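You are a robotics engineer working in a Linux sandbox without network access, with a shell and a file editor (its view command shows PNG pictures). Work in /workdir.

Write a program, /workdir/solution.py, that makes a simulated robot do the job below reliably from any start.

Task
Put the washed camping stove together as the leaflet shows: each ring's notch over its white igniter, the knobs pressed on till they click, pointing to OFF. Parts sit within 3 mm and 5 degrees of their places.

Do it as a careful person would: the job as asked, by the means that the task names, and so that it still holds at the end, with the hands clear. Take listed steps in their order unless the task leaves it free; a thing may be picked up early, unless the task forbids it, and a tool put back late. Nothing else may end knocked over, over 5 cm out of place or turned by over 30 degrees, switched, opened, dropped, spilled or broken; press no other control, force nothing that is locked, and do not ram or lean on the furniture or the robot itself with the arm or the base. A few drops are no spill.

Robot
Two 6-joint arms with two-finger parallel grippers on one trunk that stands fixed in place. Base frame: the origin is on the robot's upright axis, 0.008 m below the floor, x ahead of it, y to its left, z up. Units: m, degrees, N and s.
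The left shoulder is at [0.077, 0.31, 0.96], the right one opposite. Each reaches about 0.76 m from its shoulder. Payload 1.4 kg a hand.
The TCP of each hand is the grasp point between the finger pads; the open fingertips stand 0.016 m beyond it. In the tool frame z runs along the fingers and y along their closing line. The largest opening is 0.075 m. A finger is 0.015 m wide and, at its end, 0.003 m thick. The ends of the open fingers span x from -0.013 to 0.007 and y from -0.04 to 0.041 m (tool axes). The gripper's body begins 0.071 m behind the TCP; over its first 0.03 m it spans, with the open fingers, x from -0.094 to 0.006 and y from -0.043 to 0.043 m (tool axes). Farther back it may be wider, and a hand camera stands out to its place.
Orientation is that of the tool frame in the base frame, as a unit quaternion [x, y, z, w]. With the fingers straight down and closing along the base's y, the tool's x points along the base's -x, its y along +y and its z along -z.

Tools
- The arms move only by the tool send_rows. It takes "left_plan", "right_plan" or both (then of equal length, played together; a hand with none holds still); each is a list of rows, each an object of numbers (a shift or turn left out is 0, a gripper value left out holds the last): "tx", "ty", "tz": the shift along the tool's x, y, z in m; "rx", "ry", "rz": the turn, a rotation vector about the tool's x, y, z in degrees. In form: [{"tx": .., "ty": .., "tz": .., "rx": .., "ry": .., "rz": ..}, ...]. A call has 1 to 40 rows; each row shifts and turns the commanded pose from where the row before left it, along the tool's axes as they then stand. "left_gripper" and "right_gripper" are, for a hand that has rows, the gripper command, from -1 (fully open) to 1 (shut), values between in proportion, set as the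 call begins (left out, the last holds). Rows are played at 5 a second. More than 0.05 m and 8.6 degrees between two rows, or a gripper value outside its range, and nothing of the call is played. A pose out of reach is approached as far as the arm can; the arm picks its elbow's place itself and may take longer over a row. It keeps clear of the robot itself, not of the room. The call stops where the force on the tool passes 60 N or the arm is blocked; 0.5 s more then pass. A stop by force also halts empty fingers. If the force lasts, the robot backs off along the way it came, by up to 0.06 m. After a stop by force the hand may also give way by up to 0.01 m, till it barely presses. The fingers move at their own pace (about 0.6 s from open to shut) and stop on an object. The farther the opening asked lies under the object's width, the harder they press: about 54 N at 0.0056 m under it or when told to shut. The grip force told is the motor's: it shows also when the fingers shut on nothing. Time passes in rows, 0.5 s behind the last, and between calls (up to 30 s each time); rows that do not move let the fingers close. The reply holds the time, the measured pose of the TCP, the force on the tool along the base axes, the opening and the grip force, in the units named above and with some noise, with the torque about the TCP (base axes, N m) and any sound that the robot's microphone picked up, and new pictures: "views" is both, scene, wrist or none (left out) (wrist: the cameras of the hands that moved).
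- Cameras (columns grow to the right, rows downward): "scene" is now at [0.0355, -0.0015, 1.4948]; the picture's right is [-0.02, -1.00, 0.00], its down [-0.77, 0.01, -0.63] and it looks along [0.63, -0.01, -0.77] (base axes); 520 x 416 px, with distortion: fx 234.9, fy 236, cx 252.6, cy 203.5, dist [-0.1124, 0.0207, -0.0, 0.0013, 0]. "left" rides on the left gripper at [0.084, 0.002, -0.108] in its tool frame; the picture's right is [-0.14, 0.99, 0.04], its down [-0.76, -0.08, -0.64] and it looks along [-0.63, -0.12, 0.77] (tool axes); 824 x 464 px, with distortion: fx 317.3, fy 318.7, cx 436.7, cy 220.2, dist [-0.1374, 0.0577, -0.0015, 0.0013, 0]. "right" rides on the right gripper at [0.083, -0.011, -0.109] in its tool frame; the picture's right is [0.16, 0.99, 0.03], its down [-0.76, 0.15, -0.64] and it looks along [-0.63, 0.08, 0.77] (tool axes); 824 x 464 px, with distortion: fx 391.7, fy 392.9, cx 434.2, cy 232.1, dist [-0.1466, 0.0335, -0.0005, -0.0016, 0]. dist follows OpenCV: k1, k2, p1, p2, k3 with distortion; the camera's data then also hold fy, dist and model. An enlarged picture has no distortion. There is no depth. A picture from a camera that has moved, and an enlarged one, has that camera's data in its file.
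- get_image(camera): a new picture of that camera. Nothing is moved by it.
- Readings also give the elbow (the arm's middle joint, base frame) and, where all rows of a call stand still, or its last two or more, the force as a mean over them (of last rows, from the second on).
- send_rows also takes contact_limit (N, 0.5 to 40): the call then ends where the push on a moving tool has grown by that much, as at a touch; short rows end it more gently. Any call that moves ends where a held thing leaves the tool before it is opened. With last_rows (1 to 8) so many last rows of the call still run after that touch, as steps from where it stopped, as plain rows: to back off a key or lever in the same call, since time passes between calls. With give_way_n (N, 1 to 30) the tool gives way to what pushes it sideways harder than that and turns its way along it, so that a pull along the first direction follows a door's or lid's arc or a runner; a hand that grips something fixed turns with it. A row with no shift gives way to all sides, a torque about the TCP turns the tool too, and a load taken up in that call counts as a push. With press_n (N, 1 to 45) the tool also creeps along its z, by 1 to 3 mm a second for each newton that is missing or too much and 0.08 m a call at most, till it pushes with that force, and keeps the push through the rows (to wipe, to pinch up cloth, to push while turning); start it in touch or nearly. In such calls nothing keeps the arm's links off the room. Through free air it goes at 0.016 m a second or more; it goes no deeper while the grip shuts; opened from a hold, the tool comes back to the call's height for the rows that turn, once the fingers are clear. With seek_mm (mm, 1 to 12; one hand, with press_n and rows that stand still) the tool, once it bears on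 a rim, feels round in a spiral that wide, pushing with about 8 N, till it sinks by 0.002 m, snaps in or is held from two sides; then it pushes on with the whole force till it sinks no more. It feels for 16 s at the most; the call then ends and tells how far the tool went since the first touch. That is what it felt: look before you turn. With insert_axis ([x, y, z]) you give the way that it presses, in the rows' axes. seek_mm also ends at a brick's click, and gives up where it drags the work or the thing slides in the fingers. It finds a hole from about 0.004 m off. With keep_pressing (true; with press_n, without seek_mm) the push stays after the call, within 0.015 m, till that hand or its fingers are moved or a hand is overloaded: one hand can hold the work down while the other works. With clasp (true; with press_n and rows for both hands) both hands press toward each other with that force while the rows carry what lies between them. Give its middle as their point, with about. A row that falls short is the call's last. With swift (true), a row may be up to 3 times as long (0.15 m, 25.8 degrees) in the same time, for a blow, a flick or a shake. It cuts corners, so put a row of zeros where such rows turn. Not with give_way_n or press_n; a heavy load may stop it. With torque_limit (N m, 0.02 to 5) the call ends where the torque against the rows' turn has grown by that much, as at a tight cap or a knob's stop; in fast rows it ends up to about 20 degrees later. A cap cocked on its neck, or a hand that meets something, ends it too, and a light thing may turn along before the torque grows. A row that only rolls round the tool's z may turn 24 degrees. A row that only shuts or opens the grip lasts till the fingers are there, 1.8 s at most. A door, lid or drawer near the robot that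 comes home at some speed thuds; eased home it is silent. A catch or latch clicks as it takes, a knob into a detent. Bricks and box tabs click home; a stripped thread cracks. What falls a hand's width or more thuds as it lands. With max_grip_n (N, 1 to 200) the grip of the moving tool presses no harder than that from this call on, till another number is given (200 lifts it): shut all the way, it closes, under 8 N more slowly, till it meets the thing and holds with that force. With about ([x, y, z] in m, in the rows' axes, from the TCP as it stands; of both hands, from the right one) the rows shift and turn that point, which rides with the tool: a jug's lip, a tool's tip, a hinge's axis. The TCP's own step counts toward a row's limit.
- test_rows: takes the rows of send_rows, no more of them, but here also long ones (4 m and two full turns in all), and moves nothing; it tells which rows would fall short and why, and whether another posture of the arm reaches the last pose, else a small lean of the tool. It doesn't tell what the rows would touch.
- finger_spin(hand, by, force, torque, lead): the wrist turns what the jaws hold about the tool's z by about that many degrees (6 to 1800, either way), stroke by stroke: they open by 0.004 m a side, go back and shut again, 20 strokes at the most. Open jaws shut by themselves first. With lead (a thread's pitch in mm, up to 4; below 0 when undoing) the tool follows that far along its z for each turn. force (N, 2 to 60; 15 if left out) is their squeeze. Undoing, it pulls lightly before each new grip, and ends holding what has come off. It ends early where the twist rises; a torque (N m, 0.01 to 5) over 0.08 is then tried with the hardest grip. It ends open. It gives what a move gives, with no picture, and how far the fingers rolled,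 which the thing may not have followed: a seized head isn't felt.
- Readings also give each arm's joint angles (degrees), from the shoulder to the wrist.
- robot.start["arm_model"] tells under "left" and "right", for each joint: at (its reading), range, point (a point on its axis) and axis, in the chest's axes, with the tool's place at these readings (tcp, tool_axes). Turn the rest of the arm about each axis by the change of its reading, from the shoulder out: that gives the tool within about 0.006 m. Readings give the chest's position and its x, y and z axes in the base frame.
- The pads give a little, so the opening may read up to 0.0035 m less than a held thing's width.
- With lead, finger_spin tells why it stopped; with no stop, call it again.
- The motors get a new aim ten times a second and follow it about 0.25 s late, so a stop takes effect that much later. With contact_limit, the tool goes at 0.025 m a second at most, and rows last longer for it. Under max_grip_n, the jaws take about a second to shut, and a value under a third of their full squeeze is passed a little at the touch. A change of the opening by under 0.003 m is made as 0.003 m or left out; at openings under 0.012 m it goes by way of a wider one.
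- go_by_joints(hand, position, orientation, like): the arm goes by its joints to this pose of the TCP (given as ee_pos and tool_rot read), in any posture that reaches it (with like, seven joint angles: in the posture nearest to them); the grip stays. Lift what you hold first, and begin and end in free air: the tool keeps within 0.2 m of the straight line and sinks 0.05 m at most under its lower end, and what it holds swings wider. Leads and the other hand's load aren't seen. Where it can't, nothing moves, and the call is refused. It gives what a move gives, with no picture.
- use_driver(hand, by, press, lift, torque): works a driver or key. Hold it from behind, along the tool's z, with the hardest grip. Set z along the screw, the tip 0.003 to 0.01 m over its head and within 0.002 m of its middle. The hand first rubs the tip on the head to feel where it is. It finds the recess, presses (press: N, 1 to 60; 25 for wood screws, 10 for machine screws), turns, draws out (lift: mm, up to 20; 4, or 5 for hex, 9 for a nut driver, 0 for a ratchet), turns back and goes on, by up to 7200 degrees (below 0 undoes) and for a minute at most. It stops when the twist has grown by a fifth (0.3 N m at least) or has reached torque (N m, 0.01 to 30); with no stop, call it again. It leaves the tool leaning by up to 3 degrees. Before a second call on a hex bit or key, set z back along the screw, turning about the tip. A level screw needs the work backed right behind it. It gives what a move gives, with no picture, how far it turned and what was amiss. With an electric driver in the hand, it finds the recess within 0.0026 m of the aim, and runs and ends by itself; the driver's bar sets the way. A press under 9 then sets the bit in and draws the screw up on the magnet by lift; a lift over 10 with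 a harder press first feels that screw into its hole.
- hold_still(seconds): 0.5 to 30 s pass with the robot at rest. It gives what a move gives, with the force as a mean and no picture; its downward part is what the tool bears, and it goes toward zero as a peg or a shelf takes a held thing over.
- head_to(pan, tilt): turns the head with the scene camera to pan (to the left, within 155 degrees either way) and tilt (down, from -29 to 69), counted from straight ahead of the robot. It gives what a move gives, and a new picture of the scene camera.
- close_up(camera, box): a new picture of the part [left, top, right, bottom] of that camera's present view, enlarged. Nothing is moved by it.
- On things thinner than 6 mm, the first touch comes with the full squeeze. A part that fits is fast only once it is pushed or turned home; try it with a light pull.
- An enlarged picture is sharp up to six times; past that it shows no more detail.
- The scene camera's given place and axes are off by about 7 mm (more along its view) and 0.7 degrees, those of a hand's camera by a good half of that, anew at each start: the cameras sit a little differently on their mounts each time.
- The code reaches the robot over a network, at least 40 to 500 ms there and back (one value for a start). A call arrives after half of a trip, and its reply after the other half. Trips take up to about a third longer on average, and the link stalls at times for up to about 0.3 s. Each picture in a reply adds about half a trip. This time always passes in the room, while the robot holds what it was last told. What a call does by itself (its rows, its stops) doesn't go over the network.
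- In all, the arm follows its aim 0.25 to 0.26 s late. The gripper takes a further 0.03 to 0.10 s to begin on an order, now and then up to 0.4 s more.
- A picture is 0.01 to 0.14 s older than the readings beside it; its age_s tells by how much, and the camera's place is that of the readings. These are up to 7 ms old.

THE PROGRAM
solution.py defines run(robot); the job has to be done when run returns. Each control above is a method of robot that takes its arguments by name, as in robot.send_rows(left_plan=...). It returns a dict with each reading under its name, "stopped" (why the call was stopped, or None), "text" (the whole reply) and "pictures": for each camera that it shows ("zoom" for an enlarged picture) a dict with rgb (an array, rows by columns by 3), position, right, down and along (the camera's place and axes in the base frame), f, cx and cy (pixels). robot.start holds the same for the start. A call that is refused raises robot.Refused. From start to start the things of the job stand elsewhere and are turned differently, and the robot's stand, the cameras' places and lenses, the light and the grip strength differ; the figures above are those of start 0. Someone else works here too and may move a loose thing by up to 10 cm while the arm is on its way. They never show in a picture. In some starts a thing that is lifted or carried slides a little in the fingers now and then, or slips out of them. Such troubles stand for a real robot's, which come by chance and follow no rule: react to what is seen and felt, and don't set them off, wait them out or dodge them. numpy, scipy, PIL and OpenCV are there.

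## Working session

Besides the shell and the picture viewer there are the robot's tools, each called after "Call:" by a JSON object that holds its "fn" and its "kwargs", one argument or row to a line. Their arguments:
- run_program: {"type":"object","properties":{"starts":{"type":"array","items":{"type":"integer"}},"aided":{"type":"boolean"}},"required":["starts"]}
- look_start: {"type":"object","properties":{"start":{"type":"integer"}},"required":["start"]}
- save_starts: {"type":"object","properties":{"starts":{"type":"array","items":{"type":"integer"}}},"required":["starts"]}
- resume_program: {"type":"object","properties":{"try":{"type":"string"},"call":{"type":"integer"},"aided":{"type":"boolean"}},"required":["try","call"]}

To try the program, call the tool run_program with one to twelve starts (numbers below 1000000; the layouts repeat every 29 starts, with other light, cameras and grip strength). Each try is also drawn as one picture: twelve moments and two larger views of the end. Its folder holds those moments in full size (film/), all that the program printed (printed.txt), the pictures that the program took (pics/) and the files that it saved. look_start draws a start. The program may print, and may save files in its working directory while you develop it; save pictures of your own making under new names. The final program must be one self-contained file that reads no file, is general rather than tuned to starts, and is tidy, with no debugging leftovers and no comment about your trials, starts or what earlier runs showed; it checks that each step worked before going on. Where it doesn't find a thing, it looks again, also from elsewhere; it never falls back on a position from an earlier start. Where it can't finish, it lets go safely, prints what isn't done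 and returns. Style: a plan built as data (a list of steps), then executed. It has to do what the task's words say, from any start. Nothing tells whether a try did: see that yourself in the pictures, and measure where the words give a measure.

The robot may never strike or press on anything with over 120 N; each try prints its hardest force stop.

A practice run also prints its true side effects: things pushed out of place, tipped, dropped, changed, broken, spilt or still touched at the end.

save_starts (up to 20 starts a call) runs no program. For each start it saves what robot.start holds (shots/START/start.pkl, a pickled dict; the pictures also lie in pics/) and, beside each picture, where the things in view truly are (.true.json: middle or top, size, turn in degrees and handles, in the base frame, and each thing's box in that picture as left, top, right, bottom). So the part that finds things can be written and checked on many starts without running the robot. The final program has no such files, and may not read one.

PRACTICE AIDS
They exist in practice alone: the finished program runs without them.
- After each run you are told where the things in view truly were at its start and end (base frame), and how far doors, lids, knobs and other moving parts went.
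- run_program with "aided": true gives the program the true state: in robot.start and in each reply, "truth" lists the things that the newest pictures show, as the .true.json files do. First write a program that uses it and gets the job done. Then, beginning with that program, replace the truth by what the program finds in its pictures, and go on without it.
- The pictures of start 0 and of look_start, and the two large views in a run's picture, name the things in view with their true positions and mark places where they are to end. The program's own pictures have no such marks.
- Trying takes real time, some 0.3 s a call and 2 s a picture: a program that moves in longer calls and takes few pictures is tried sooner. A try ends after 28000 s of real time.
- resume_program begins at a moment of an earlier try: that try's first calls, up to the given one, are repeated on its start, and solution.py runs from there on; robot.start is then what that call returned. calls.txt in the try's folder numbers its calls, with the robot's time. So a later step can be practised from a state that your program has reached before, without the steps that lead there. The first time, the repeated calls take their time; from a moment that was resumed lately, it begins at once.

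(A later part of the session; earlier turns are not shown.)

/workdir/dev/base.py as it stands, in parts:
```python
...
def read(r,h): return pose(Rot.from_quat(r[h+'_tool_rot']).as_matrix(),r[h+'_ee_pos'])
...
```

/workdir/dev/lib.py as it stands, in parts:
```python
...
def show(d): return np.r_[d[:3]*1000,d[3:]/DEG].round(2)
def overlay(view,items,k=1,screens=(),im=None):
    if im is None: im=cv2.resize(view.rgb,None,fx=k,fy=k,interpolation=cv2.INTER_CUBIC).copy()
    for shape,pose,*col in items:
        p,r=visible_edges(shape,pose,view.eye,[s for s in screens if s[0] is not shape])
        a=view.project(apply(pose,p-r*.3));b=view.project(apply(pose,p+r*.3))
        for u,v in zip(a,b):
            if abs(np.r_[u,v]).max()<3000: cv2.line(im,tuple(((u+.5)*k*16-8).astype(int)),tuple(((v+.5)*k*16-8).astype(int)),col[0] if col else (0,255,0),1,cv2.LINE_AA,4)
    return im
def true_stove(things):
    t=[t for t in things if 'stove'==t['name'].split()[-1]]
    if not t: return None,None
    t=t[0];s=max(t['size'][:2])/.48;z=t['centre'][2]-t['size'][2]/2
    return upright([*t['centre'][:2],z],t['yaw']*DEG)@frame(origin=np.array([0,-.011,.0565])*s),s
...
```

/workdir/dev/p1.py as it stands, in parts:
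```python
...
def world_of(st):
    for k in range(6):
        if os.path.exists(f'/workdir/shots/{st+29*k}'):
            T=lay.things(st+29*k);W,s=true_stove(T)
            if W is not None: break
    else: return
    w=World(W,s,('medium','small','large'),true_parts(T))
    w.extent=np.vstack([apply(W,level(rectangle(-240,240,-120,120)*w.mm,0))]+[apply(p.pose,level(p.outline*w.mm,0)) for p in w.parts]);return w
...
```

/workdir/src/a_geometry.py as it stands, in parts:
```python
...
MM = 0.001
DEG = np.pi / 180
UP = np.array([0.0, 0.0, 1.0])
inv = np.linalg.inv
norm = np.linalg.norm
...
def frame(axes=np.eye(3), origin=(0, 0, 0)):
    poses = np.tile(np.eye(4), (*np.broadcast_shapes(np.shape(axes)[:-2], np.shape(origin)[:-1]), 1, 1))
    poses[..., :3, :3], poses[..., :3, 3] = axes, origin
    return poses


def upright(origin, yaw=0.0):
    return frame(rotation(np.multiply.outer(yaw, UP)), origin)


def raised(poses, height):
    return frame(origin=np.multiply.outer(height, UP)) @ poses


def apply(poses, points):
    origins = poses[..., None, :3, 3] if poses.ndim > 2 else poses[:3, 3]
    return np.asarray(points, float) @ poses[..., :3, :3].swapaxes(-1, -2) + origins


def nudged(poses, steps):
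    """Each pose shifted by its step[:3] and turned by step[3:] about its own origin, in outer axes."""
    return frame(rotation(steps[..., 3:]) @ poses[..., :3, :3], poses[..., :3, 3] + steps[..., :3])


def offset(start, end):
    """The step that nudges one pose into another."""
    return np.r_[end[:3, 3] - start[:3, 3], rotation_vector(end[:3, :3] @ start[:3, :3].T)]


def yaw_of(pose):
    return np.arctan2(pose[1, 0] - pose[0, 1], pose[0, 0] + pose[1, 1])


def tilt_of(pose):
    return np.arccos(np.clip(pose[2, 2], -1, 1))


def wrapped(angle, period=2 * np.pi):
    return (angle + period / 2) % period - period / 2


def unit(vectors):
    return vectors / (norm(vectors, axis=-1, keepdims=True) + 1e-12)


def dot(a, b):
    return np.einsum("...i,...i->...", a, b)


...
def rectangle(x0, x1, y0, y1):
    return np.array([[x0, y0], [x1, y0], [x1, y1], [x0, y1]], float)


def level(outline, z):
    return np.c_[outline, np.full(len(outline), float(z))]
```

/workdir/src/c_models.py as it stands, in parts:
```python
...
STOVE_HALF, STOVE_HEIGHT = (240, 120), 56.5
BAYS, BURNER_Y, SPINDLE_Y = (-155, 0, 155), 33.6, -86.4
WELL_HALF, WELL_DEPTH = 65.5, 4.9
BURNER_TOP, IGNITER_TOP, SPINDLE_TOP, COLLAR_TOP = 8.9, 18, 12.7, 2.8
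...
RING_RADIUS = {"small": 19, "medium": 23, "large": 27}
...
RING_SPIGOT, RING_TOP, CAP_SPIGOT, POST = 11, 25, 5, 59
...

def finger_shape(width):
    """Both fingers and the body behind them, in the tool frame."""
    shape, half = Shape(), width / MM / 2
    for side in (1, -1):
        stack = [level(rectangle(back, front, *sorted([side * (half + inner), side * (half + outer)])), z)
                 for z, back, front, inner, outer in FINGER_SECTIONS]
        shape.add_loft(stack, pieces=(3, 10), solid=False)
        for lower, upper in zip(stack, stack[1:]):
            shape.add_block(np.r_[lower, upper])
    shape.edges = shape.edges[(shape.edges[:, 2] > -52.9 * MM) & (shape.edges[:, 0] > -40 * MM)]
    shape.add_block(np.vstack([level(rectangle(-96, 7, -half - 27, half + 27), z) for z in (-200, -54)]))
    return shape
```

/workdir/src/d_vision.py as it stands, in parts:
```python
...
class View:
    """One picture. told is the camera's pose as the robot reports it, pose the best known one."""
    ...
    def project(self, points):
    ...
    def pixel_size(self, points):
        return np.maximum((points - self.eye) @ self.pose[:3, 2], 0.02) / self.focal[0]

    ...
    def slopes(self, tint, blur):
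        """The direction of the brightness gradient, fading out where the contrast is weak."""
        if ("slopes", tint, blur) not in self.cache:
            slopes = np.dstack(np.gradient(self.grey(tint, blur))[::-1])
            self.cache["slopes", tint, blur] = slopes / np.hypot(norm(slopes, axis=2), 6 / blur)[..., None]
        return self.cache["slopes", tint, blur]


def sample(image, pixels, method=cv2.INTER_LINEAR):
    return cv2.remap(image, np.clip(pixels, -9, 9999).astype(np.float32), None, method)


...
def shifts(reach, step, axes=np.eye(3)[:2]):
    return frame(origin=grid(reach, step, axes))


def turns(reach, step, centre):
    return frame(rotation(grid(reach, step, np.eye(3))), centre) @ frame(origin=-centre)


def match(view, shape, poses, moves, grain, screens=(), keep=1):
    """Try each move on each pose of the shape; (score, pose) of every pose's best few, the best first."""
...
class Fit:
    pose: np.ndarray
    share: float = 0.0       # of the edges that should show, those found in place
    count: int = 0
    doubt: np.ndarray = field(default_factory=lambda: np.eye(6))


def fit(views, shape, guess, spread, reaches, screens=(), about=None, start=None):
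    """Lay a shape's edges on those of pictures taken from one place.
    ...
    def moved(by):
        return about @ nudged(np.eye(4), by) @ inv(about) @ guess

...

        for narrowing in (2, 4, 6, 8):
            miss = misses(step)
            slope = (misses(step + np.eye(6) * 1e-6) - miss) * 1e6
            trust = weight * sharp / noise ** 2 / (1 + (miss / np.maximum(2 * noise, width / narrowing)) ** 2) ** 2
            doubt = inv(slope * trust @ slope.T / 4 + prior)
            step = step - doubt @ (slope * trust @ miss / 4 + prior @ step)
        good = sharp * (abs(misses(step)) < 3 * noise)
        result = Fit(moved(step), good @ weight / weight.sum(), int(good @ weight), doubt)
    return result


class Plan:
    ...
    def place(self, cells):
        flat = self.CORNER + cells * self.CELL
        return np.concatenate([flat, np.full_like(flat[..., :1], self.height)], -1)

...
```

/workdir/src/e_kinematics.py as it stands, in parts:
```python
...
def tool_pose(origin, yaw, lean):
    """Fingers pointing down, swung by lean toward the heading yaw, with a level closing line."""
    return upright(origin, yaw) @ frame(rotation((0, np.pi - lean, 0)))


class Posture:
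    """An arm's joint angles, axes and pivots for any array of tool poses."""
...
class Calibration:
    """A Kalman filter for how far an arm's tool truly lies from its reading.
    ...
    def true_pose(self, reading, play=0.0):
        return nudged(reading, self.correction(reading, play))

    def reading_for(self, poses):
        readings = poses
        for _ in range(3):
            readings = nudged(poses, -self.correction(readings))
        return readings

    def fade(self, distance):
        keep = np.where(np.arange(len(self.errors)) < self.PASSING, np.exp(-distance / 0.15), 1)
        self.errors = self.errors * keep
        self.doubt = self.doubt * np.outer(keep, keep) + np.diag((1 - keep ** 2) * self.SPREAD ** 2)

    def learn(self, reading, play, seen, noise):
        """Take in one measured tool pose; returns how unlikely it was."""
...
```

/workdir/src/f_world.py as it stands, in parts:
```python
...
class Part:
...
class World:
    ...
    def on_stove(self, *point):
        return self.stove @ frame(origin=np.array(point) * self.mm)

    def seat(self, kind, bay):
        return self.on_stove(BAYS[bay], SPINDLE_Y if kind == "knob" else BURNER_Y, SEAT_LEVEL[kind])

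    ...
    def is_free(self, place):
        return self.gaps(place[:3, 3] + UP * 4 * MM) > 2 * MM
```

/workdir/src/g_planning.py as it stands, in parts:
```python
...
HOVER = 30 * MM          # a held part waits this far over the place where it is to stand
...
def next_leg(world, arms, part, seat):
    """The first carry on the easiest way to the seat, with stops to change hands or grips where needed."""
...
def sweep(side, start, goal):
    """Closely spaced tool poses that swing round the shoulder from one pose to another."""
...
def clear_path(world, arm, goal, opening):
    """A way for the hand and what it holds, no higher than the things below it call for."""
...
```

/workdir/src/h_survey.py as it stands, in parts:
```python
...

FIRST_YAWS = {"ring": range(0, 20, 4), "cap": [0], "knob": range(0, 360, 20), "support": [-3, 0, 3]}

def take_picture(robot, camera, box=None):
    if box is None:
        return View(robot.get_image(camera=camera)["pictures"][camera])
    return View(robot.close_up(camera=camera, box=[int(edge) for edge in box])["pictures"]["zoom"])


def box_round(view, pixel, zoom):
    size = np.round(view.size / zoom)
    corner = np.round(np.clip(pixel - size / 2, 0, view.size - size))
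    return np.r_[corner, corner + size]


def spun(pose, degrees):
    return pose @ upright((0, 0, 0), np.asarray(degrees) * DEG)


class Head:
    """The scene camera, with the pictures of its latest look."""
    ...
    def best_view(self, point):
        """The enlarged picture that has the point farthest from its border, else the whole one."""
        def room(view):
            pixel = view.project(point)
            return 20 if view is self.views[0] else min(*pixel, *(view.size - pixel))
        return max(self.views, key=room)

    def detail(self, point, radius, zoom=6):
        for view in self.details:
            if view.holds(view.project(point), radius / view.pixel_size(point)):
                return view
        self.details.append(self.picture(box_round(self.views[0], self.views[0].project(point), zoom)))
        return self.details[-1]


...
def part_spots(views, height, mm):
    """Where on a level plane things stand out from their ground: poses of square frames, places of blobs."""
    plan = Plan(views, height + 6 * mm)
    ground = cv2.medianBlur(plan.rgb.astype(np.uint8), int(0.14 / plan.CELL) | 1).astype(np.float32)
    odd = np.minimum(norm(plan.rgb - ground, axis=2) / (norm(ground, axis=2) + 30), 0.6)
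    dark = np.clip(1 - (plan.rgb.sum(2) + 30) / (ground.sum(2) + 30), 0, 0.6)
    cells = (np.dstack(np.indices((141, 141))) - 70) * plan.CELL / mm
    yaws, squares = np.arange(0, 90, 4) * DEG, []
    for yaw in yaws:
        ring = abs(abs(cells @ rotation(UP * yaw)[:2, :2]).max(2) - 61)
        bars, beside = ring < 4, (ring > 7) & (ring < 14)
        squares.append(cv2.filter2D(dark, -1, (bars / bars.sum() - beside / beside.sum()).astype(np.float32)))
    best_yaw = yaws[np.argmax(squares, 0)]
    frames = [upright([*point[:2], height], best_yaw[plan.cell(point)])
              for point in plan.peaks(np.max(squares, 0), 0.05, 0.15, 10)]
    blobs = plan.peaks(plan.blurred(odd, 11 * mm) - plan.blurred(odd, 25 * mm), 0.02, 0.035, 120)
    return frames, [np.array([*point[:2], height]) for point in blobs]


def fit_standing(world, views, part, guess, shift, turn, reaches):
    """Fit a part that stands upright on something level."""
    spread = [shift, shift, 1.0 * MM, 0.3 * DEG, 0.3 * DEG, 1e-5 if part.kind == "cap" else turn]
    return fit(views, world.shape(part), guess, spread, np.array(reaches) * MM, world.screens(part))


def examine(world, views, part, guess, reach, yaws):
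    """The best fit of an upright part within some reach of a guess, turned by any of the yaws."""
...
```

```bash
cd /workdir && python - <<'EOF'
s=open('src/h_survey.py').read()
a=s.index('def fit_standing')
s=s[:a]+'''def examine(world, views, part, guess, reach, yaws, screens=()):
    """The best fit of a part that stands within some reach of a guess, turned by any of the yaws."""
    shape, screens = world.shape(part), [*screens, *world.screens(part)]
    grain = max(reach / 12, views[-1].pixel_size(guess[:3, 3]))
    matches = match(views[-1], shape, spun(guess, yaws), shifts(reach, 1.3 * grain), grain / 2, screens)
    spread = [5 * MM, 5 * MM, 1 * MM, 0.4 * DEG, 0.4 * DEG, 1e-5 if part.kind == "cap" else 10 * DEG]
    fits = [fit(views, shape, pose, spread, FINE[part.kind == "ring":], screens) for _, pose in matches[:4]]
    return max(fits, key=lambda result: result.quality, default=Fit(guess))


def find_parts(head, world, wanted):
    """Move those of the wanted parts that the head's latest look shows into the world."""
    frames, blobs = part_spots(head.views, world.table, world.mm)
    for kind in ("support", "cap", "knob", "ring"):
        types = {part.size: part for part in wanted if part.kind == kind}
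        spots = filter(world.is_free, frames if kind == "support" else blobs)
        leads = [(score, pose, part.size) for spot, part in itertools.product(spots, types.values())
                 for score, pose in match(head.best_view(spot[:3, 3]), world.shape(part), spun(spot, ROUGH_YAWS[kind]),
                                          shifts(12 * MM, 1.5 * MM), 1 * MM, world.screens(part))[:1]]
        for score, pose, size in sorted(leads, key=lambda lead: -lead[0])[:10]:
            part = next((part for part in wanted if (part.kind, part.size) == (kind, size)), None)
            if part and score > 0.25 and world.is_free(pose):
                view = head.detail(pose[:3, 3], 1.7 * part.radius * world.mm)
                result = examine(world, [view], part, pose, 2.5 * MM, EVERY_YAW[kind])
                trace("lead", str(part), score, result)  #DEV
                if result.quality > 0.55:
                    part.pose = result.pose
                    wanted.remove(part)
                    world.parts.append(part)
'''
s=s.replace('FIRST_YAWS = {"ring": range(0, 20, 4), "cap": [0], "knob": range(0, 360, 20), "support": [-3, 0, 3]}','''FINE = np.array([2.5, 1.2, 0.8, 0.8]) * MM
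ROUGH_YAWS = {"ring": range(0, 20, 4), "cap": [0], "knob": range(0, 360, 20), "support": [-3, 0, 3]}
EVERY_YAW = {"ring": range(0, 360, 2), "cap": [0], "knob": range(0, 360, 10), "support": range(-45, 45, 3)}''')
s=s.replace("return frames, [np.array([*point[:2], height]) for point in blobs]","return frames, [upright([*point[:2], height]) for point in blobs]").replace("poses of square frames, places of blobs","square frames, and blobs")
open('src/h_survey.py','w').write(s)
s=open('src/d_vision.py').read()
s=s.replace('''    count: int = 0
''','''    count: int = 0
    quality: float = 0.0     # the share, lessened where the picture's edges run another way
''')
s=s.replace('''        result = Fit(moved(step), good @ weight / weight.sum(), int(good @ weight), doubt)
    return result''','''        result = Fit(moved(step), good @ weight / weight.sum(), int(good @ weight), 0.0, doubt)
    agreement = np.concatenate([dot(sample(view.slopes(shape.tint, 0.75), found[None])[0], normals)
                                for view, _, found, normals in seen])
    result.quality = (good * np.maximum(agreement, 0)) @ weight / weight.sum()
    return result''')
open('src/d_vision.py','w').write(s)
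EOF
cat > src/i_arm.py <<'EOF'
# ---------------------------------------------------------------- an arm

WIDEST = 0.075


class Setback(Exception):
    """A step did not work out; the job looks again and has another go."""


class Arm:
    def __init__(self, robot, name):
        self.robot, self.name, self.side = robot, name, SIDES[name]
        self.calibration = Calibration(self.side)
        self.play = 0.0                  # of the shoulder's gear
        self.load = self.hold = None     # the part in the hand, and its pose in the tool frame
        self.reading = self.command = self.read_pose(robot.start)
        self.told_mount = self.mount = inv(self.reading) @ View(robot.start["pictures"][name]).told
        self.rest = tool_pose((0.145, self.side * 0.535, 1.02), self.side * 70 * DEG, 0)
        self.note(robot.start)

    def read_pose(self, reply):
        return frame(Rotation.from_quat(reply[f"{self.name}_tool_rot"]).as_matrix(), reply[f"{self.name}_ee_pos"])

    def note(self, reply):
        self.track(self.read_pose(reply))
        self.width = reply[f"{self.name}_width"]
        self.force = np.array(reply[f"{self.name}_ft_force"])

    def track(self, reading):
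        before, after = Posture(self.side, np.array([self.reading, reading])).angles[:, 0]
        self.play = np.clip(self.play + before - after, -BACKLASH, BACKLASH)
        self.calibration.fade(distance(self.reading, reading))
        self.reading = reading

    @property
    def pose(self):
        return self.calibration.true_pose(self.reading, self.play)

    def leeway(self, poses):
        """How far the joints stay from their limits, both as they truly stand and as they are read."""
        return np.minimum(*Posture(self.side, np.array([poses, self.calibration.reading_for(poses)])).leeway)

    def send(self, commands, opening=None, pace=0.03, pause=0, **options):
        """Lead the commanded pose through the given ones, by at most `pace` a row."""
        rows = []
        for command in commands:
            step = offset(self.command, command)
            count = 1 + int(max(norm(step[:3]) / pace, norm(step[3:]) / (8 * DEG)))
            for _ in range(count):
                shift, turn = step.reshape(2, 3) / count @ self.command[:3, :3]
                rows.append(dict(zip(("tx", "ty", "tz", "rx", "ry", "rz"), [*shift.tolist(), *(turn / DEG).tolist()])))
                self.command = nudged(self.command, step / count)
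        rows += [{}] * pause
        if opening is not None:
            options[f"{self.name}_gripper"] = float(np.clip(1 - 2 * opening / WIDEST, -1, 1))
        for first in range(0, len(rows), 40):
            reply = self.robot.send_rows(**{f"{self.name}_plan": rows[first:first + 40]}, **options)
            self.note(reply)
            trace("send", self, len(rows), options, reply)  #DEV
            if reply["stopped"] or "press_n" in options:
                self.command = self.reading
                break
        return reply

    def follow(self, path, opening=None):
        reply = self.send(self.calibration.reading_for(np.array(path)), opening, pause=1)
        if distance(self.command, self.reading) > 0.025:
            self.command = self.reading
        if reply["stopped"]:
            raise Setback(f"the {self.name} arm was stopped: {reply['stopped']}")

    def step_to(self, goal, **options):
        return self.send([nudged(self.command, offset(self.pose, goal))], pace=0.008, **options)

    def settle(self, goal, tolerance=0.5 * MM, tries=6):
        """Work the soft joints toward a pose till the tool is there."""
        for _ in range(tries):
            miss = offset(self.pose, goal)
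            if norm(miss[:3] * [1, 1, 0.6]) < tolerance and norm(miss[3:]) < 1.0 * DEG:
                break
            self.step_to(goal)

    def set_fingers(self, opening):
        return self.send([], opening, pause=1)

    def picture(self, box=None):
        view = take_picture(self.robot, self.name, box)
        self.track(view.told @ inv(self.told_mount))
        view.pose = self.pose @ self.mount
        return view

    def fingers(self):
        return finger_shape(round(self.width, 3)), self.pose

    def find_fingers(self):
        """Learn how the camera sits on its bracket from where it sees the open fingers."""
        view, (shape, tool) = self.picture(), self.fingers()
        _, start = match(view, shape, [tool], shifts(12 * MM, 1.5 * MM, view.pose[:3, :2].T), 1.5 * MM)[0]
        result = fit([view], shape, tool, [4 * MM] * 3 + [0.003] * 3, np.array([4, 3, 2, 1, 1]) * MM,
                     about=view.pose, start=start)
        trace("fingers", self.name, result, offset(self.mount, inv(result.pose) @ view.pose))  #DEV
        if result.share > 0.6:
            self.mount = inv(result.pose) @ view.pose
        return result.share > 0.6
EOF
cat >> src/a_geometry.py <<'EOF'


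def distance(start, end):
    """How far apart two poses are, with a turn counted as its arc at a hand's length."""
    return norm(offset(start, end) * [1, 1, 1, 0.15, 0.15, 0.15])
EOF
sed -i 's/^def finger_shape/@functools.lru_cache(maxsize=None)\ndef finger_shape/' src/c_models.py
cat > src/j_job.py <<'EOF'
# ---------------------------------------------------------------- the job

HEAD_AIMS = ((5, 56), (25, 52), (-20, 52), (0, 42), (0, 66))
USUAL_HEIGHT = 0.795     # of a stove's top on a table; only the first guess at its distance
ENTRY = {"ring": RING_SPIGOT, "cap": CAP_SPIGOT, "support": WELL_DEPTH, "knob": SPINDLE_TOP - COLLAR_TOP}
NEAR_YAWS = {"ring": range(-6, 7, 2), "cap": [0], "knob": (-10, 0, 10), "support": (-3, 0, 3)}


class Job:
    def __init__(self, robot):
        self.head = Head(robot)
        self.arms = [Arm(robot, name) for name in SIDES]
        self.world = None
        self.missing = [Part(kind, size) for kind in ("ring", "cap") for size in RING_RADIUS]
        self.missing += [Part(kind) for kind in ("support", "knob") for _ in BAYS]

    # ---- getting ready

    def park(self, busy=None):
        for arm in self.arms:
            if arm is not busy and distance(arm.reading, arm.rest) > 0.05:
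                goal = arm.calibration.true_pose(arm.rest)
                if self.world:
                    self.travel(arm, goal)
                else:
                    arm.follow(sweep(arm.side, arm.pose, goal))

    def travel(self, arm, goal, opening=None):
        arm.follow(clear_path(self.world, arm, goal, opening or arm.width), opening)

    def find_stove(self):
        self.park()
        for aim in HEAD_AIMS:
            self.head.look(aim, USUAL_HEIGHT - STOVE_HEIGHT * MM)
            self.world = find_stove(self.head, USUAL_HEIGHT)
            if self.world:
                camera = self.head.views[0].pose
                levelled = nudged(camera, np.r_[0, 0, 0, np.cross(self.world.stove[:3, 2], UP)])
                self.head.tilt_error = inv(self.head.views[0].told) @ levelled
                self.world.stove = levelled @ inv(camera) @ self.world.stove
                return
        raise Setback("the stove is not in sight")

    def sight_stove(self, arm, views):
        """Where the stove shows in a hand camera's pictures, searched as widely as the arm may be off."""
        world, centre = self.world, arm.pose[:3, 3]
        screens = [arm.fingers(), *world.screens()]

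        def fit_from(start, reaches):
            return fit(views, world.shape(), world.stove, [0.02] * 3 + [0.1] * 3, np.array(reaches) * MM,
                       screens, frame(origin=centre), start)

        best = fit_from(None, [4, 2, 1, 1])
        for turn, step in ((2, 2), (7.5, 2.5)):
            if best.share < 0.75:
                poses = turns(turn * DEG, step * DEG, centre) @ world.stove
                matches = match(views[0], world.shape(), poses, shifts(18 * MM, 3 * MM), 2 * MM, screens)
                fits = [fit_from(pose, [8, 6, 4, 4, 2, 2, 1, 1]) for _, pose in matches[:8]]
                best = max(fits + [best], key=lambda result: result.share)
        trace("stove", arm, best, offset(arm.pose, world.stove @ inv(best.pose) @ arm.pose), views, screens)  #DEV
        return best if best.share > 0.6 and best.count > 40 else None

    def calibrate(self):
        """Look at the stove with each hand from several sides, to learn the arms' errors and the stove's size."""
        world, sightings = self.world, []
        for arm in self.arms:
            mounted, count = False, 0
            for pose in viewpoints(world, arm):
                self.travel(arm, pose, WIDEST)
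                mounted = mounted or arm.find_fingers()
                result = mounted and self.sight_stove(arm, [arm.picture()])
                if result:
                    sightings.append((arm, arm.reading, arm.play, inv(result.pose) @ arm.pose @ arm.mount, 2 * result.doubt))
                    arm.calibration.learn(arm.reading, arm.play, world.stove @ inv(result.pose) @ arm.pose, 2 * result.doubt)
                    count += 1
            self.park()
            if count < 3:
                raise Setback(f"the {arm.name} hand's camera does not make out the stove")
        stove, scale, eye = world.stove, world.scale, self.head.views[0].eye

        def misfit(factor):
            world.stove, world.scale = frame(stove[:3, :3], eye + (stove[:3, 3] - eye) * factor), scale * factor
            total = 0
            for arm in self.arms:
                arm.calibration = Calibration(arm.side)
            for arm, reading, play, camera, noise in sightings:
                arm.calibration.fade(0.3)
                seen = world.stove @ frame(camera[:3, :3], camera[:3, 3] * factor) @ inv(arm.mount)
                total += arm.calibration.learn(reading, play, seen, noise)
            return total

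        factors = np.arange(0.93, 1.07, 0.001)
        misfit(min(factors, key=misfit))
        trace("scale", self)  #DEV

    def survey(self):
        self.park()
        for aim in HEAD_AIMS:
            self.head.look(aim, self.world.table)
            find_parts(self.head, self.world, self.missing)
            if not self.missing:
                break
        if self.world.extent is None:
            corners = apply(self.world.stove, level(rectangle(-240, 240, -120, 120), 0) * self.world.mm)
            self.world.extent = np.vstack([corners] + [apply(part.pose, level(part.outline, 0) * self.world.mm)
                                                       for part in self.world.parts])
        trace("survey", self)  #DEV

    # ---- looking with a hand

    def look(self, arm, place=None, radius=None):
        """Pictures from the hand, enlarged round a place if one is given; they also tell where the hand is."""
        views = [arm.picture()]
        result = self.sight_stove(arm, views)
        if result:
            surprise = arm.calibration.learn(arm.reading, arm.play, self.world.stove @ inv(result.pose) @ arm.pose, 2 * result.doubt)
            trace("surprise", surprise)  #DEV
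            views[0].pose = arm.pose @ arm.mount
        if place is not None:
            point = place[:3, 3]
            zoom = np.clip(views[0].size[1] * views[0].pixel_size(point) / (2 * radius), 1, 4)
            if zoom > 1.3:
                views.append(arm.picture(box_round(views[0], views[0].project(point), zoom)))
        return views

    def spot(self, arm, part, reach):
        """Measure where a standing part is, with the hand's camera."""
        views = self.look(arm)
        result = examine(self.world, views[-1:], part, part.pose, reach, NEAR_YAWS[part.kind], [arm.fingers()])
        trace("spot", self, arm, part, result, views)  #DEV
        if result.quality < 0.45:
            raise Setback(f"the {part} is not where it was")
        part.pose = result.pose

    def check_hold(self, arm):
        """Measure how the part lies in the fingers."""
        world, part = self.world, arm.load
        part.pose = arm.pose @ arm.hold
        views = self.look(arm, raised(part.pose, HEIGHT[part.kind] / 2 * world.mm), 1.5 * part.radius * world.mm)
        screens = [arm.fingers(), *world.screens(part)]
        spread = [1 * MM, 0.5 * MM, 1 * MM, 1 * DEG, 3 * DEG, 1 * DEG]
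        result = fit(views[-1:], world.shape(part), arm.pose @ arm.hold, spread, FINE, screens, arm.pose @ frame(origin=(0, 0, 0.01)))
        trace("hold", self, arm, part, result, views)  #DEV
        if result.quality < 0.4:
            raise Setback(f"the {part} is not seen in the fingers")
        part.pose, arm.hold = result.pose, inv(arm.pose) @ result.pose

    # ---- carrying

    def take(self, part, leg):
        arm, grip, world = leg.arm, leg.grip, self.world
        reach = inv(part.pose) @ leg.source @ grip.pose
        self.park(arm)
        self.travel(arm, raised(part.pose @ reach, HOVER), grip.opening)
        self.spot(arm, part, 10 * MM)
        arm.settle(raised(part.pose @ reach, 14 * MM), 1.5 * MM)
        arm.settle(part.pose @ reach, 1 * MM)
        self.spot(arm, part, 3 * MM)
        arm.settle(part.pose @ reach, 0.8 * MM)
        arm.set_fingers(0)
        trace("width", arm.width, grip.width)  #DEV
        hold = inv(arm.pose) @ part.pose @ reach @ inv(grip.pose)
        hold[1, 3] = 0
        arm.load, arm.hold = part, hold
        arm.step_to(raised(arm.pose, 15 * MM))

    def stand(self, part, leg):
        arm, goal, world = leg.arm, leg.goal, self.world
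        self.travel(arm, raised(goal, HOVER) @ inv(arm.hold))
        self.check_hold(arm)
        if leg.last:
            above = raised(goal, ENTRY[part.kind] * world.mm + 3 * MM)
            for _ in range(3):
                arm.settle(above @ inv(arm.hold), 0.4 * MM)
                self.check_hold(arm)
                if norm(offset(part.pose, above)[:2]) < 0.6 * MM:
                    break
        else:
            arm.settle(raised(goal, 4 * MM) @ inv(arm.hold), 2 * MM)
        for _ in range(8):
            height = (arm.pose @ arm.hold - goal)[2, 3]
            arm.step_to(raised(goal, max(height - 4 * MM, -1.5 * MM)) @ inv(arm.hold))
            trace("down", offset(goal, arm.pose @ arm.hold))  #DEV
            if height - (arm.pose @ arm.hold - goal)[2, 3] < 0.5 * MM:
                break
        if leg.last and part.kind == "knob":
            reply = arm.send([], pause=8, press_n=40, insert_axis=(-arm.pose[2, :3]).tolist())
            trace("press", reply["text"], offset(goal, arm.pose @ arm.hold))  #DEV
        arm.set_fingers(leg.grip.opening)
        arm.load, part.pose = None, goal
        arm.step_to(raised(arm.pose, HOVER))
        self.spot(arm, part, 4 * MM)

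    def fit_part(self, kind):
        world = self.world
        part = min((part for part in world.parts if part.kind == kind and part.bay is None), key=lambda part: part.pose[0, 3])
        bays = set(range(3)) - {other.bay for other in world.parts if other.kind == kind}
        bay = world.sizes.index(part.size) if part.size else min(bays, key=lambda bay: distance(world.seat(kind, bay), part.pose))
        for _ in range(4):
            leg = next_leg(world, self.arms, part, world.seat(kind, bay))
            if leg is None:
                raise Setback(f"no way to carry the {part} to its place")
            trace("leg", str(part), bay, leg)  #DEV
            self.take(part, leg)
            self.stand(part, leg)
            if leg.last:
                part.bay = bay
                return


def run(robot):
    job = Job(robot)
    job.find_stove()
    job.calibrate()
    job.survey()
    for kind in KINDS:
        for _ in BAYS:
            job.fit_part(kind)
EOF
cat >> src/g_planning.py <<'EOF'


def viewpoints(world, arm, count=6):
    """Tool poses, well apart in every joint, from which the hand's camera sees the stove."""
    poses = []
    for x, lean, swing, span in itertools.product((-170, -85, 0, 85, 170), (5, 20, 35), (-45, 0, 45), (0.22, 0.28, 0.34)):
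        target = world.on_stove(x, -30, 0)[:3, 3]
        heading = np.arctan2(*(target - SHOULDER * [1, arm.side, 1])[1::-1])
        pose = tool_pose((0, 0, 0), heading + swing * DEG, lean * DEG)
        poses.append(frame(pose[:3, :3], target - apply(pose @ arm.mount, span * unit(np.array([0, -0.25, 1])))))
    poses = np.array(poses)
    poses = poses[(Posture(arm.side, poses).leeway > 8 * DEG) & (poses[:, 2, 3] > world.stove[2, 3] + 0.09)]
    angles, chosen = Posture(arm.side, poses).angles * [3, 2, 1, 1, 1, 0.5], [poses[:, 2, 3].argmax()]
    while len(chosen) < count:
        chosen.append(norm(angles[:, None] - angles[chosen], axis=2).min(1).argmax())
    return poses[chosen]
EOF
cat > dev/harness.py <<'EOF'
# exec'd after the sources: tracing, recording, replay
import traceback
TR=dict(out=None,truth={},n=0,job=None,moves=[],dir='.',pics=True,W=None)
def fmt(v):
    if isinstance(v,Fit): return f'[sh {v.share:.2f} q {v.quality:.2f} n {v.count}]'
    if isinstance(v,np.ndarray) and v.shape==(6,): return '('+' '.join(f'{x:.1f}' for x in show(v))+')'
    if isinstance(v,(float,np.floating)): return f'{v:.4g}'
    if isinstance(v,Arm): return v.name[0].upper()
    if isinstance(v,Leg): return f'{v.arm.name} lean {np.arccos(-v.grip.pose[2,2])/DEG:.0f} w {v.grip.width*1e3:.1f} open {v.grip.opening*1e3:.0f} head {np.arctan2(-v.grip.pose[0,1],v.grip.pose[1,1])/DEG:.0f} from {v.source[:2,3]} to {v.goal[:2,3]} last {v.last}'
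    return str(v)
def say(*a): print(TR['n'],*map(fmt,a),file=TR['out'],flush=True)
def vs_truth(w,part,pose):
    if TR['W'] is None: return ''
    P=TR['W']@inv(w.stove)@pose;c=apply(P,[0,0,HEIGHT[part.kind]/2*w.mm])
    T=[t for t in TR['truth'] if t['name'].split()[-1]==part.kind]
    if not T: return ''
    t=min(T,key=lambda t:norm(t['centre']-c))
    return f"truth-est {((t['centre']-c)*1e3).round(1)} yaw {wrapped(t['yaw']-yaw_of(P)/DEG,360/SYMMETRY[part.kind]) if part.kind!='cap' else 0:.1f} tilt {t['tilt']}/{tilt_of(P)/DEG:.1f}"
def snap(tag,view,items,screens):
    if TR['pics']: cv2.imwrite(f"{TR['dir']}/o{TR['n']:03d}_{tag}.jpg",overlay(view,items,screens=screens)[...,::-1])
def trace(tag,*a):
    if tag=='send':
        arm,n,opt,r=a;TR['moves'].append((TR['n'],arm.name,arm.command,arm.reading,str(arm.load),arm.force,list(opt)))
        snd=[l for l in r['text'].splitlines() if 'sound' in l.lower() or 'hear' in l.lower()]
        say('  .',arm,n,'lag',offset(arm.reading,arm.command),'F',arm.force.round(0),'w',arm.width,opt or '',r['stopped'] or '',snd or '')
    elif tag=='stove':
        say(tag,*a[:3])
        if a[1].share<.8: snap(tag,a[3][0],[(TR['job'].world.shape(),a[1].pose)],a[4])
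    elif tag=='scale':
        say(tag,a[0].world.scale,TR.get('s'))
    elif tag=='survey':
        w=a[0].world
        for p in w.parts: say(' ',str(p),p.pose[:3,3],p.bay,vs_truth(w,p,p.pose))
        say('missing',[str(p) for p in a[0].missing])
    elif tag in('spot','hold'):
        job,arm,part,r,views=a;w=job.world
        say(tag,str(part),r,'moved',offset(part.pose if tag=='spot' else arm.pose@arm.hold,r.pose),vs_truth(w,part,r.pose))
        snap(tag,views[-1],[(w.shape(part),r.pose)],[arm.fingers()])
    else: say(tag,*a)
def heed(o):
    if o.get('truth'):
        TR['truth']=o['truth'];W,s=true_stove(o['truth'])
        if W is not None and TR['W'] is None: TR['W'],TR['s']=W,s
class Rec:
    def __init__(s,r): s.r=r;s.start=r.start;s.Refused=r.Refused;s.log=[('start',{},r.start)];heed(r.start)
    def __getattr__(s,n):
        def g(**k):
            TR['n']+=1;o=getattr(s.r,n)(**k);heed(o)
            s.log.append((n,k,{**o,'pictures':{c:{a:b for a,b in p.items() if a!='rgb'} for c,p in o.get('pictures',{}).items()}}));return o
        return g
class Replay:
    class Refused(Exception): pass
    def __init__(s,d,stop=10**9):
        s.d=d;s.log=pickle.load(open(d+'/log.pkl','rb'));s.start=s.log[0][2];s.stop=stop;heed(s.start)
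    def __getattr__(s,n):
        def g(**k):
            TR['n']+=1;i=TR['n']
            if i>=min(len(s.log),s.stop) or s.log[i][0]!=n: raise KeyboardInterrupt(f'replay ends at {i} {n}')
            o=s.log[i][2];heed(o)
            return {**o,'pictures':{c:{**p,'rgb':np.array(PIL.Image.open(f'{s.d}/pics/{i:03d}_{c}.png').convert('RGB'))} for c,p in o['pictures'].items()}}
        return g
_init=Job.__init__
def _keep(s,r): TR['job']=s;_init(s,r)
Job.__init__=_keep
def dev_run(robot,main=None):
    r=Rec(robot);TR['out']=open('trace.txt','w');t=time.process_time()
    try: (main or run)(r)
    except Exception: e=traceback.format_exc();say(e);print(e[-300:])
    pickle.dump(r.log,open('log.pkl','wb'));pickle.dump(TR['moves'],open('moves.pkl','wb'));print('cpu',round(time.process_time()-t))
EOF
echo "exec(compile(open('/workdir/dev/harness.py').read(),'/workdir/dev/harness.py','exec'))" >> dev/lib.py
sed -i '1i import os;os.environ.setdefault("OPENBLAS_NUM_THREADS","1")' dev/lib.py
cat > solution.py <<'EOF'
import sys; sys.path.insert(0,'/workdir/dev')
import lib
def run(robot): lib.dev_run(robot)
EOF
cd dev && python -c "
from p1 import *
import pickle
class R: start=pickle.load(open('/workdir/shots/25/start.pkl','rb'))
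for st in (25,0,10,1):
  w=world_of(st)
  for n in SIDES:
    a=Arm(R,n);V=viewpoints(w,a);print(V[:,:3,3].round(2).tolist());t=time.time();P=clear_path(w,a,V[0],.075);print(len(P),time.time()-t,distance(sweep(a.side,a.pose,V[1])[-1],V[1]),Posture(a.side,a.rest).angles/DEG)
"
```

```text
[[0.39, 0.38, 0.98], [0.34, 0.01, 0.91], [0.34, 0.2, 0.91], [0.33, 0.49, 0.91], [0.44, 0.12, 0.93], [0.31, 0.36, 0.91]]
6 0.012978315353393555 7.382741220749186e-17 [70.1   5.31 89.91 84.77 -0.    0.1 ]
[[0.43, -0.04, 0.97], [0.34, 0.11, 0.94], [0.4, -0.06, 0.94], [0.51, -0.1, 0.94], [0.44, 0.13, 0.91], [0.44, 0.05, 0.91]]
11 0.02246832847595215 2.844095735044301e-17 [-70.1    5.31  89.91  84.77   0.    -0.1 ]
[[0.51, 0.25, 0.96], [0.44, -0.06, 0.92], [0.46, 0.01, 0.92], [0.53, 0.36, 0.92], [0.57, 0.1, 0.89], [0.46, 0.19, 0.92]]
9 0.016736507415771484 1.1304633255711297e-16 [70.1   5.31 89.91 84.77 -0.    0.1 ]
[[0.5, -0.16, 0.98], [0.45, 0.01, 0.95], [0.46, -0.17, 0.95], [0.55, -0.24, 0.95], [0.52, 0.03, 0.95], [0.52, -0.08, 0.91]]
13 0.025774717330932617 6.734021089252475e-17 [-70.1    5.31  89.91  84.77   0.    -0.1 ]
[[0.4, 0.42, 0.98], [0.4, 0.05, 0.91], [0.37, 0.24, 0.91], [0.33, 0.52, 0.91], [0.51, 0.21, 0.91], [0.38, 0.41, 0.88]]
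8 0.01478719711303711 5.688660901021651e-17 [70.1   5.31 89.91 84.77 -0.    0.1 ]
[[0.45, 0.08, 0.93], [0.39, 0.11, 0.93], [0.48, 0.12, 0.9], [0.45, 0.01, 0.93], [0.48, 0.04, 0.9], [0.48, 0.12, 0.9]]
14 0.025147676467895508 1.1580835234745982e-16 [-70.1    5.31  89.91  84.77   0.    -0.1 ]
[[0.48, 0.19, 0.95], [0.39, -0.12, 0.91], [0.42, -0.06, 0.91], [0.52, 0.3, 0.91], [0.54, 0.07, 0.91], [0.44, 0.14, 0.91]]
9 0.016370058059692383 1.2767306804065642e-16 [70.1   5.31 89.91 84.77 -0.    0.1 ]
[[0.49, -0.09, 0.98], [0.4, -0.24, 0.94], [0.49, -0.32, 0.94], [0.4, -0.12, 0.94], [0.44, 0.07, 0.94], [0.56, -0.17, 0.94]]
12 0.021620988845825195 3.847011821189653e-17 [-70.1    5.31  89.91  84.77   0.    -0.1 ]
```

Call:
{"fn": "run_program", "kwargs": {
  "starts": [25],
  "aided": true
}}

```text
start 25: the program ran to its end; ended at 270 s after 197 calls; force stops 0; side effects: none; picture: runs/013_start25/film.png
truly, at the start (base frame, m): medium burner ring middle [0.304, 0.278, 0.751], turned 107.0 degrees; medium burner cap middle [0.371, -0.15, 0.744], turned 135.0 degrees; pan support middle [0.385, 0.615, 0.761], turned 179.0 degrees; small burner ring middle [0.347, -0.003, 0.751], turned 39.0 degrees; small burner cap middle [0.3, 0.374, 0.744], turned -79.0 degrees; pan support middle [0.639, 0.578, 0.761], turned 98.0 degrees; large burner ring middle [0.438, -0.302, 0.751], turned 88.0 degrees; large burner cap middle [0.328, 0.081, 0.744], turned -45.0 degrees; pan support middle [0.648, -0.145, 0.761], turned -27.0 degrees; stove knob middle [0.298, 0.434, 0.751], turned 113.0 degrees; stove knob middle [0.319, -0.109, 0.751], turned 71.0 degrees; stove knob middle [0.457, -0.081, 0.751], turned 104.0 degrees; camping stove middle [0.529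, 0.23, 0.776], turned -86.0 degrees
truly, at the end (base frame, m): medium burner cap middle [0.371, -0.15, 0.744], turned 135.0 degrees; pan support middle [0.385, 0.615, 0.761], turned 179.0 degrees; small burner ring middle [0.553, 0.232, 0.806], turned -86.0 degrees; pan support middle [0.639, 0.578, 0.761], turned 98.0 degrees; large burner ring middle [0.565, 0.073, 0.811], turned -101.0 degrees; large burner cap middle [0.328, 0.081, 0.744], turned -45.0 degrees; pan support middle [0.648, -0.145, 0.761], turned -27.0 degrees; stove knob middle [0.319, -0.109, 0.751], turned 71.0 degrees; stove knob middle [0.457, -0.081, 0.751], turned 104.0 degrees; camping stove middle [0.529, 0.23, 0.776], turned -86.0 degrees; stove leaflet middle [0.813, 0.224, 0.878], turned -81.0 degrees
 leg)
    ~~~~~~~~~~^^^^^^^^^^^
  File "/workdir/src/j_job.py", line 192, in stand
    self.spot(arm, part, 4 * MM)
    ~~~~~~~~~^^^^^^^^^^^^^^^^^^^
  File "/workdir/src/j_job.py", line 132, in spot
    raise Setback(f"the {part} is not where it was")
lib.Setback: the large ring is not where it was

cpu 24
```

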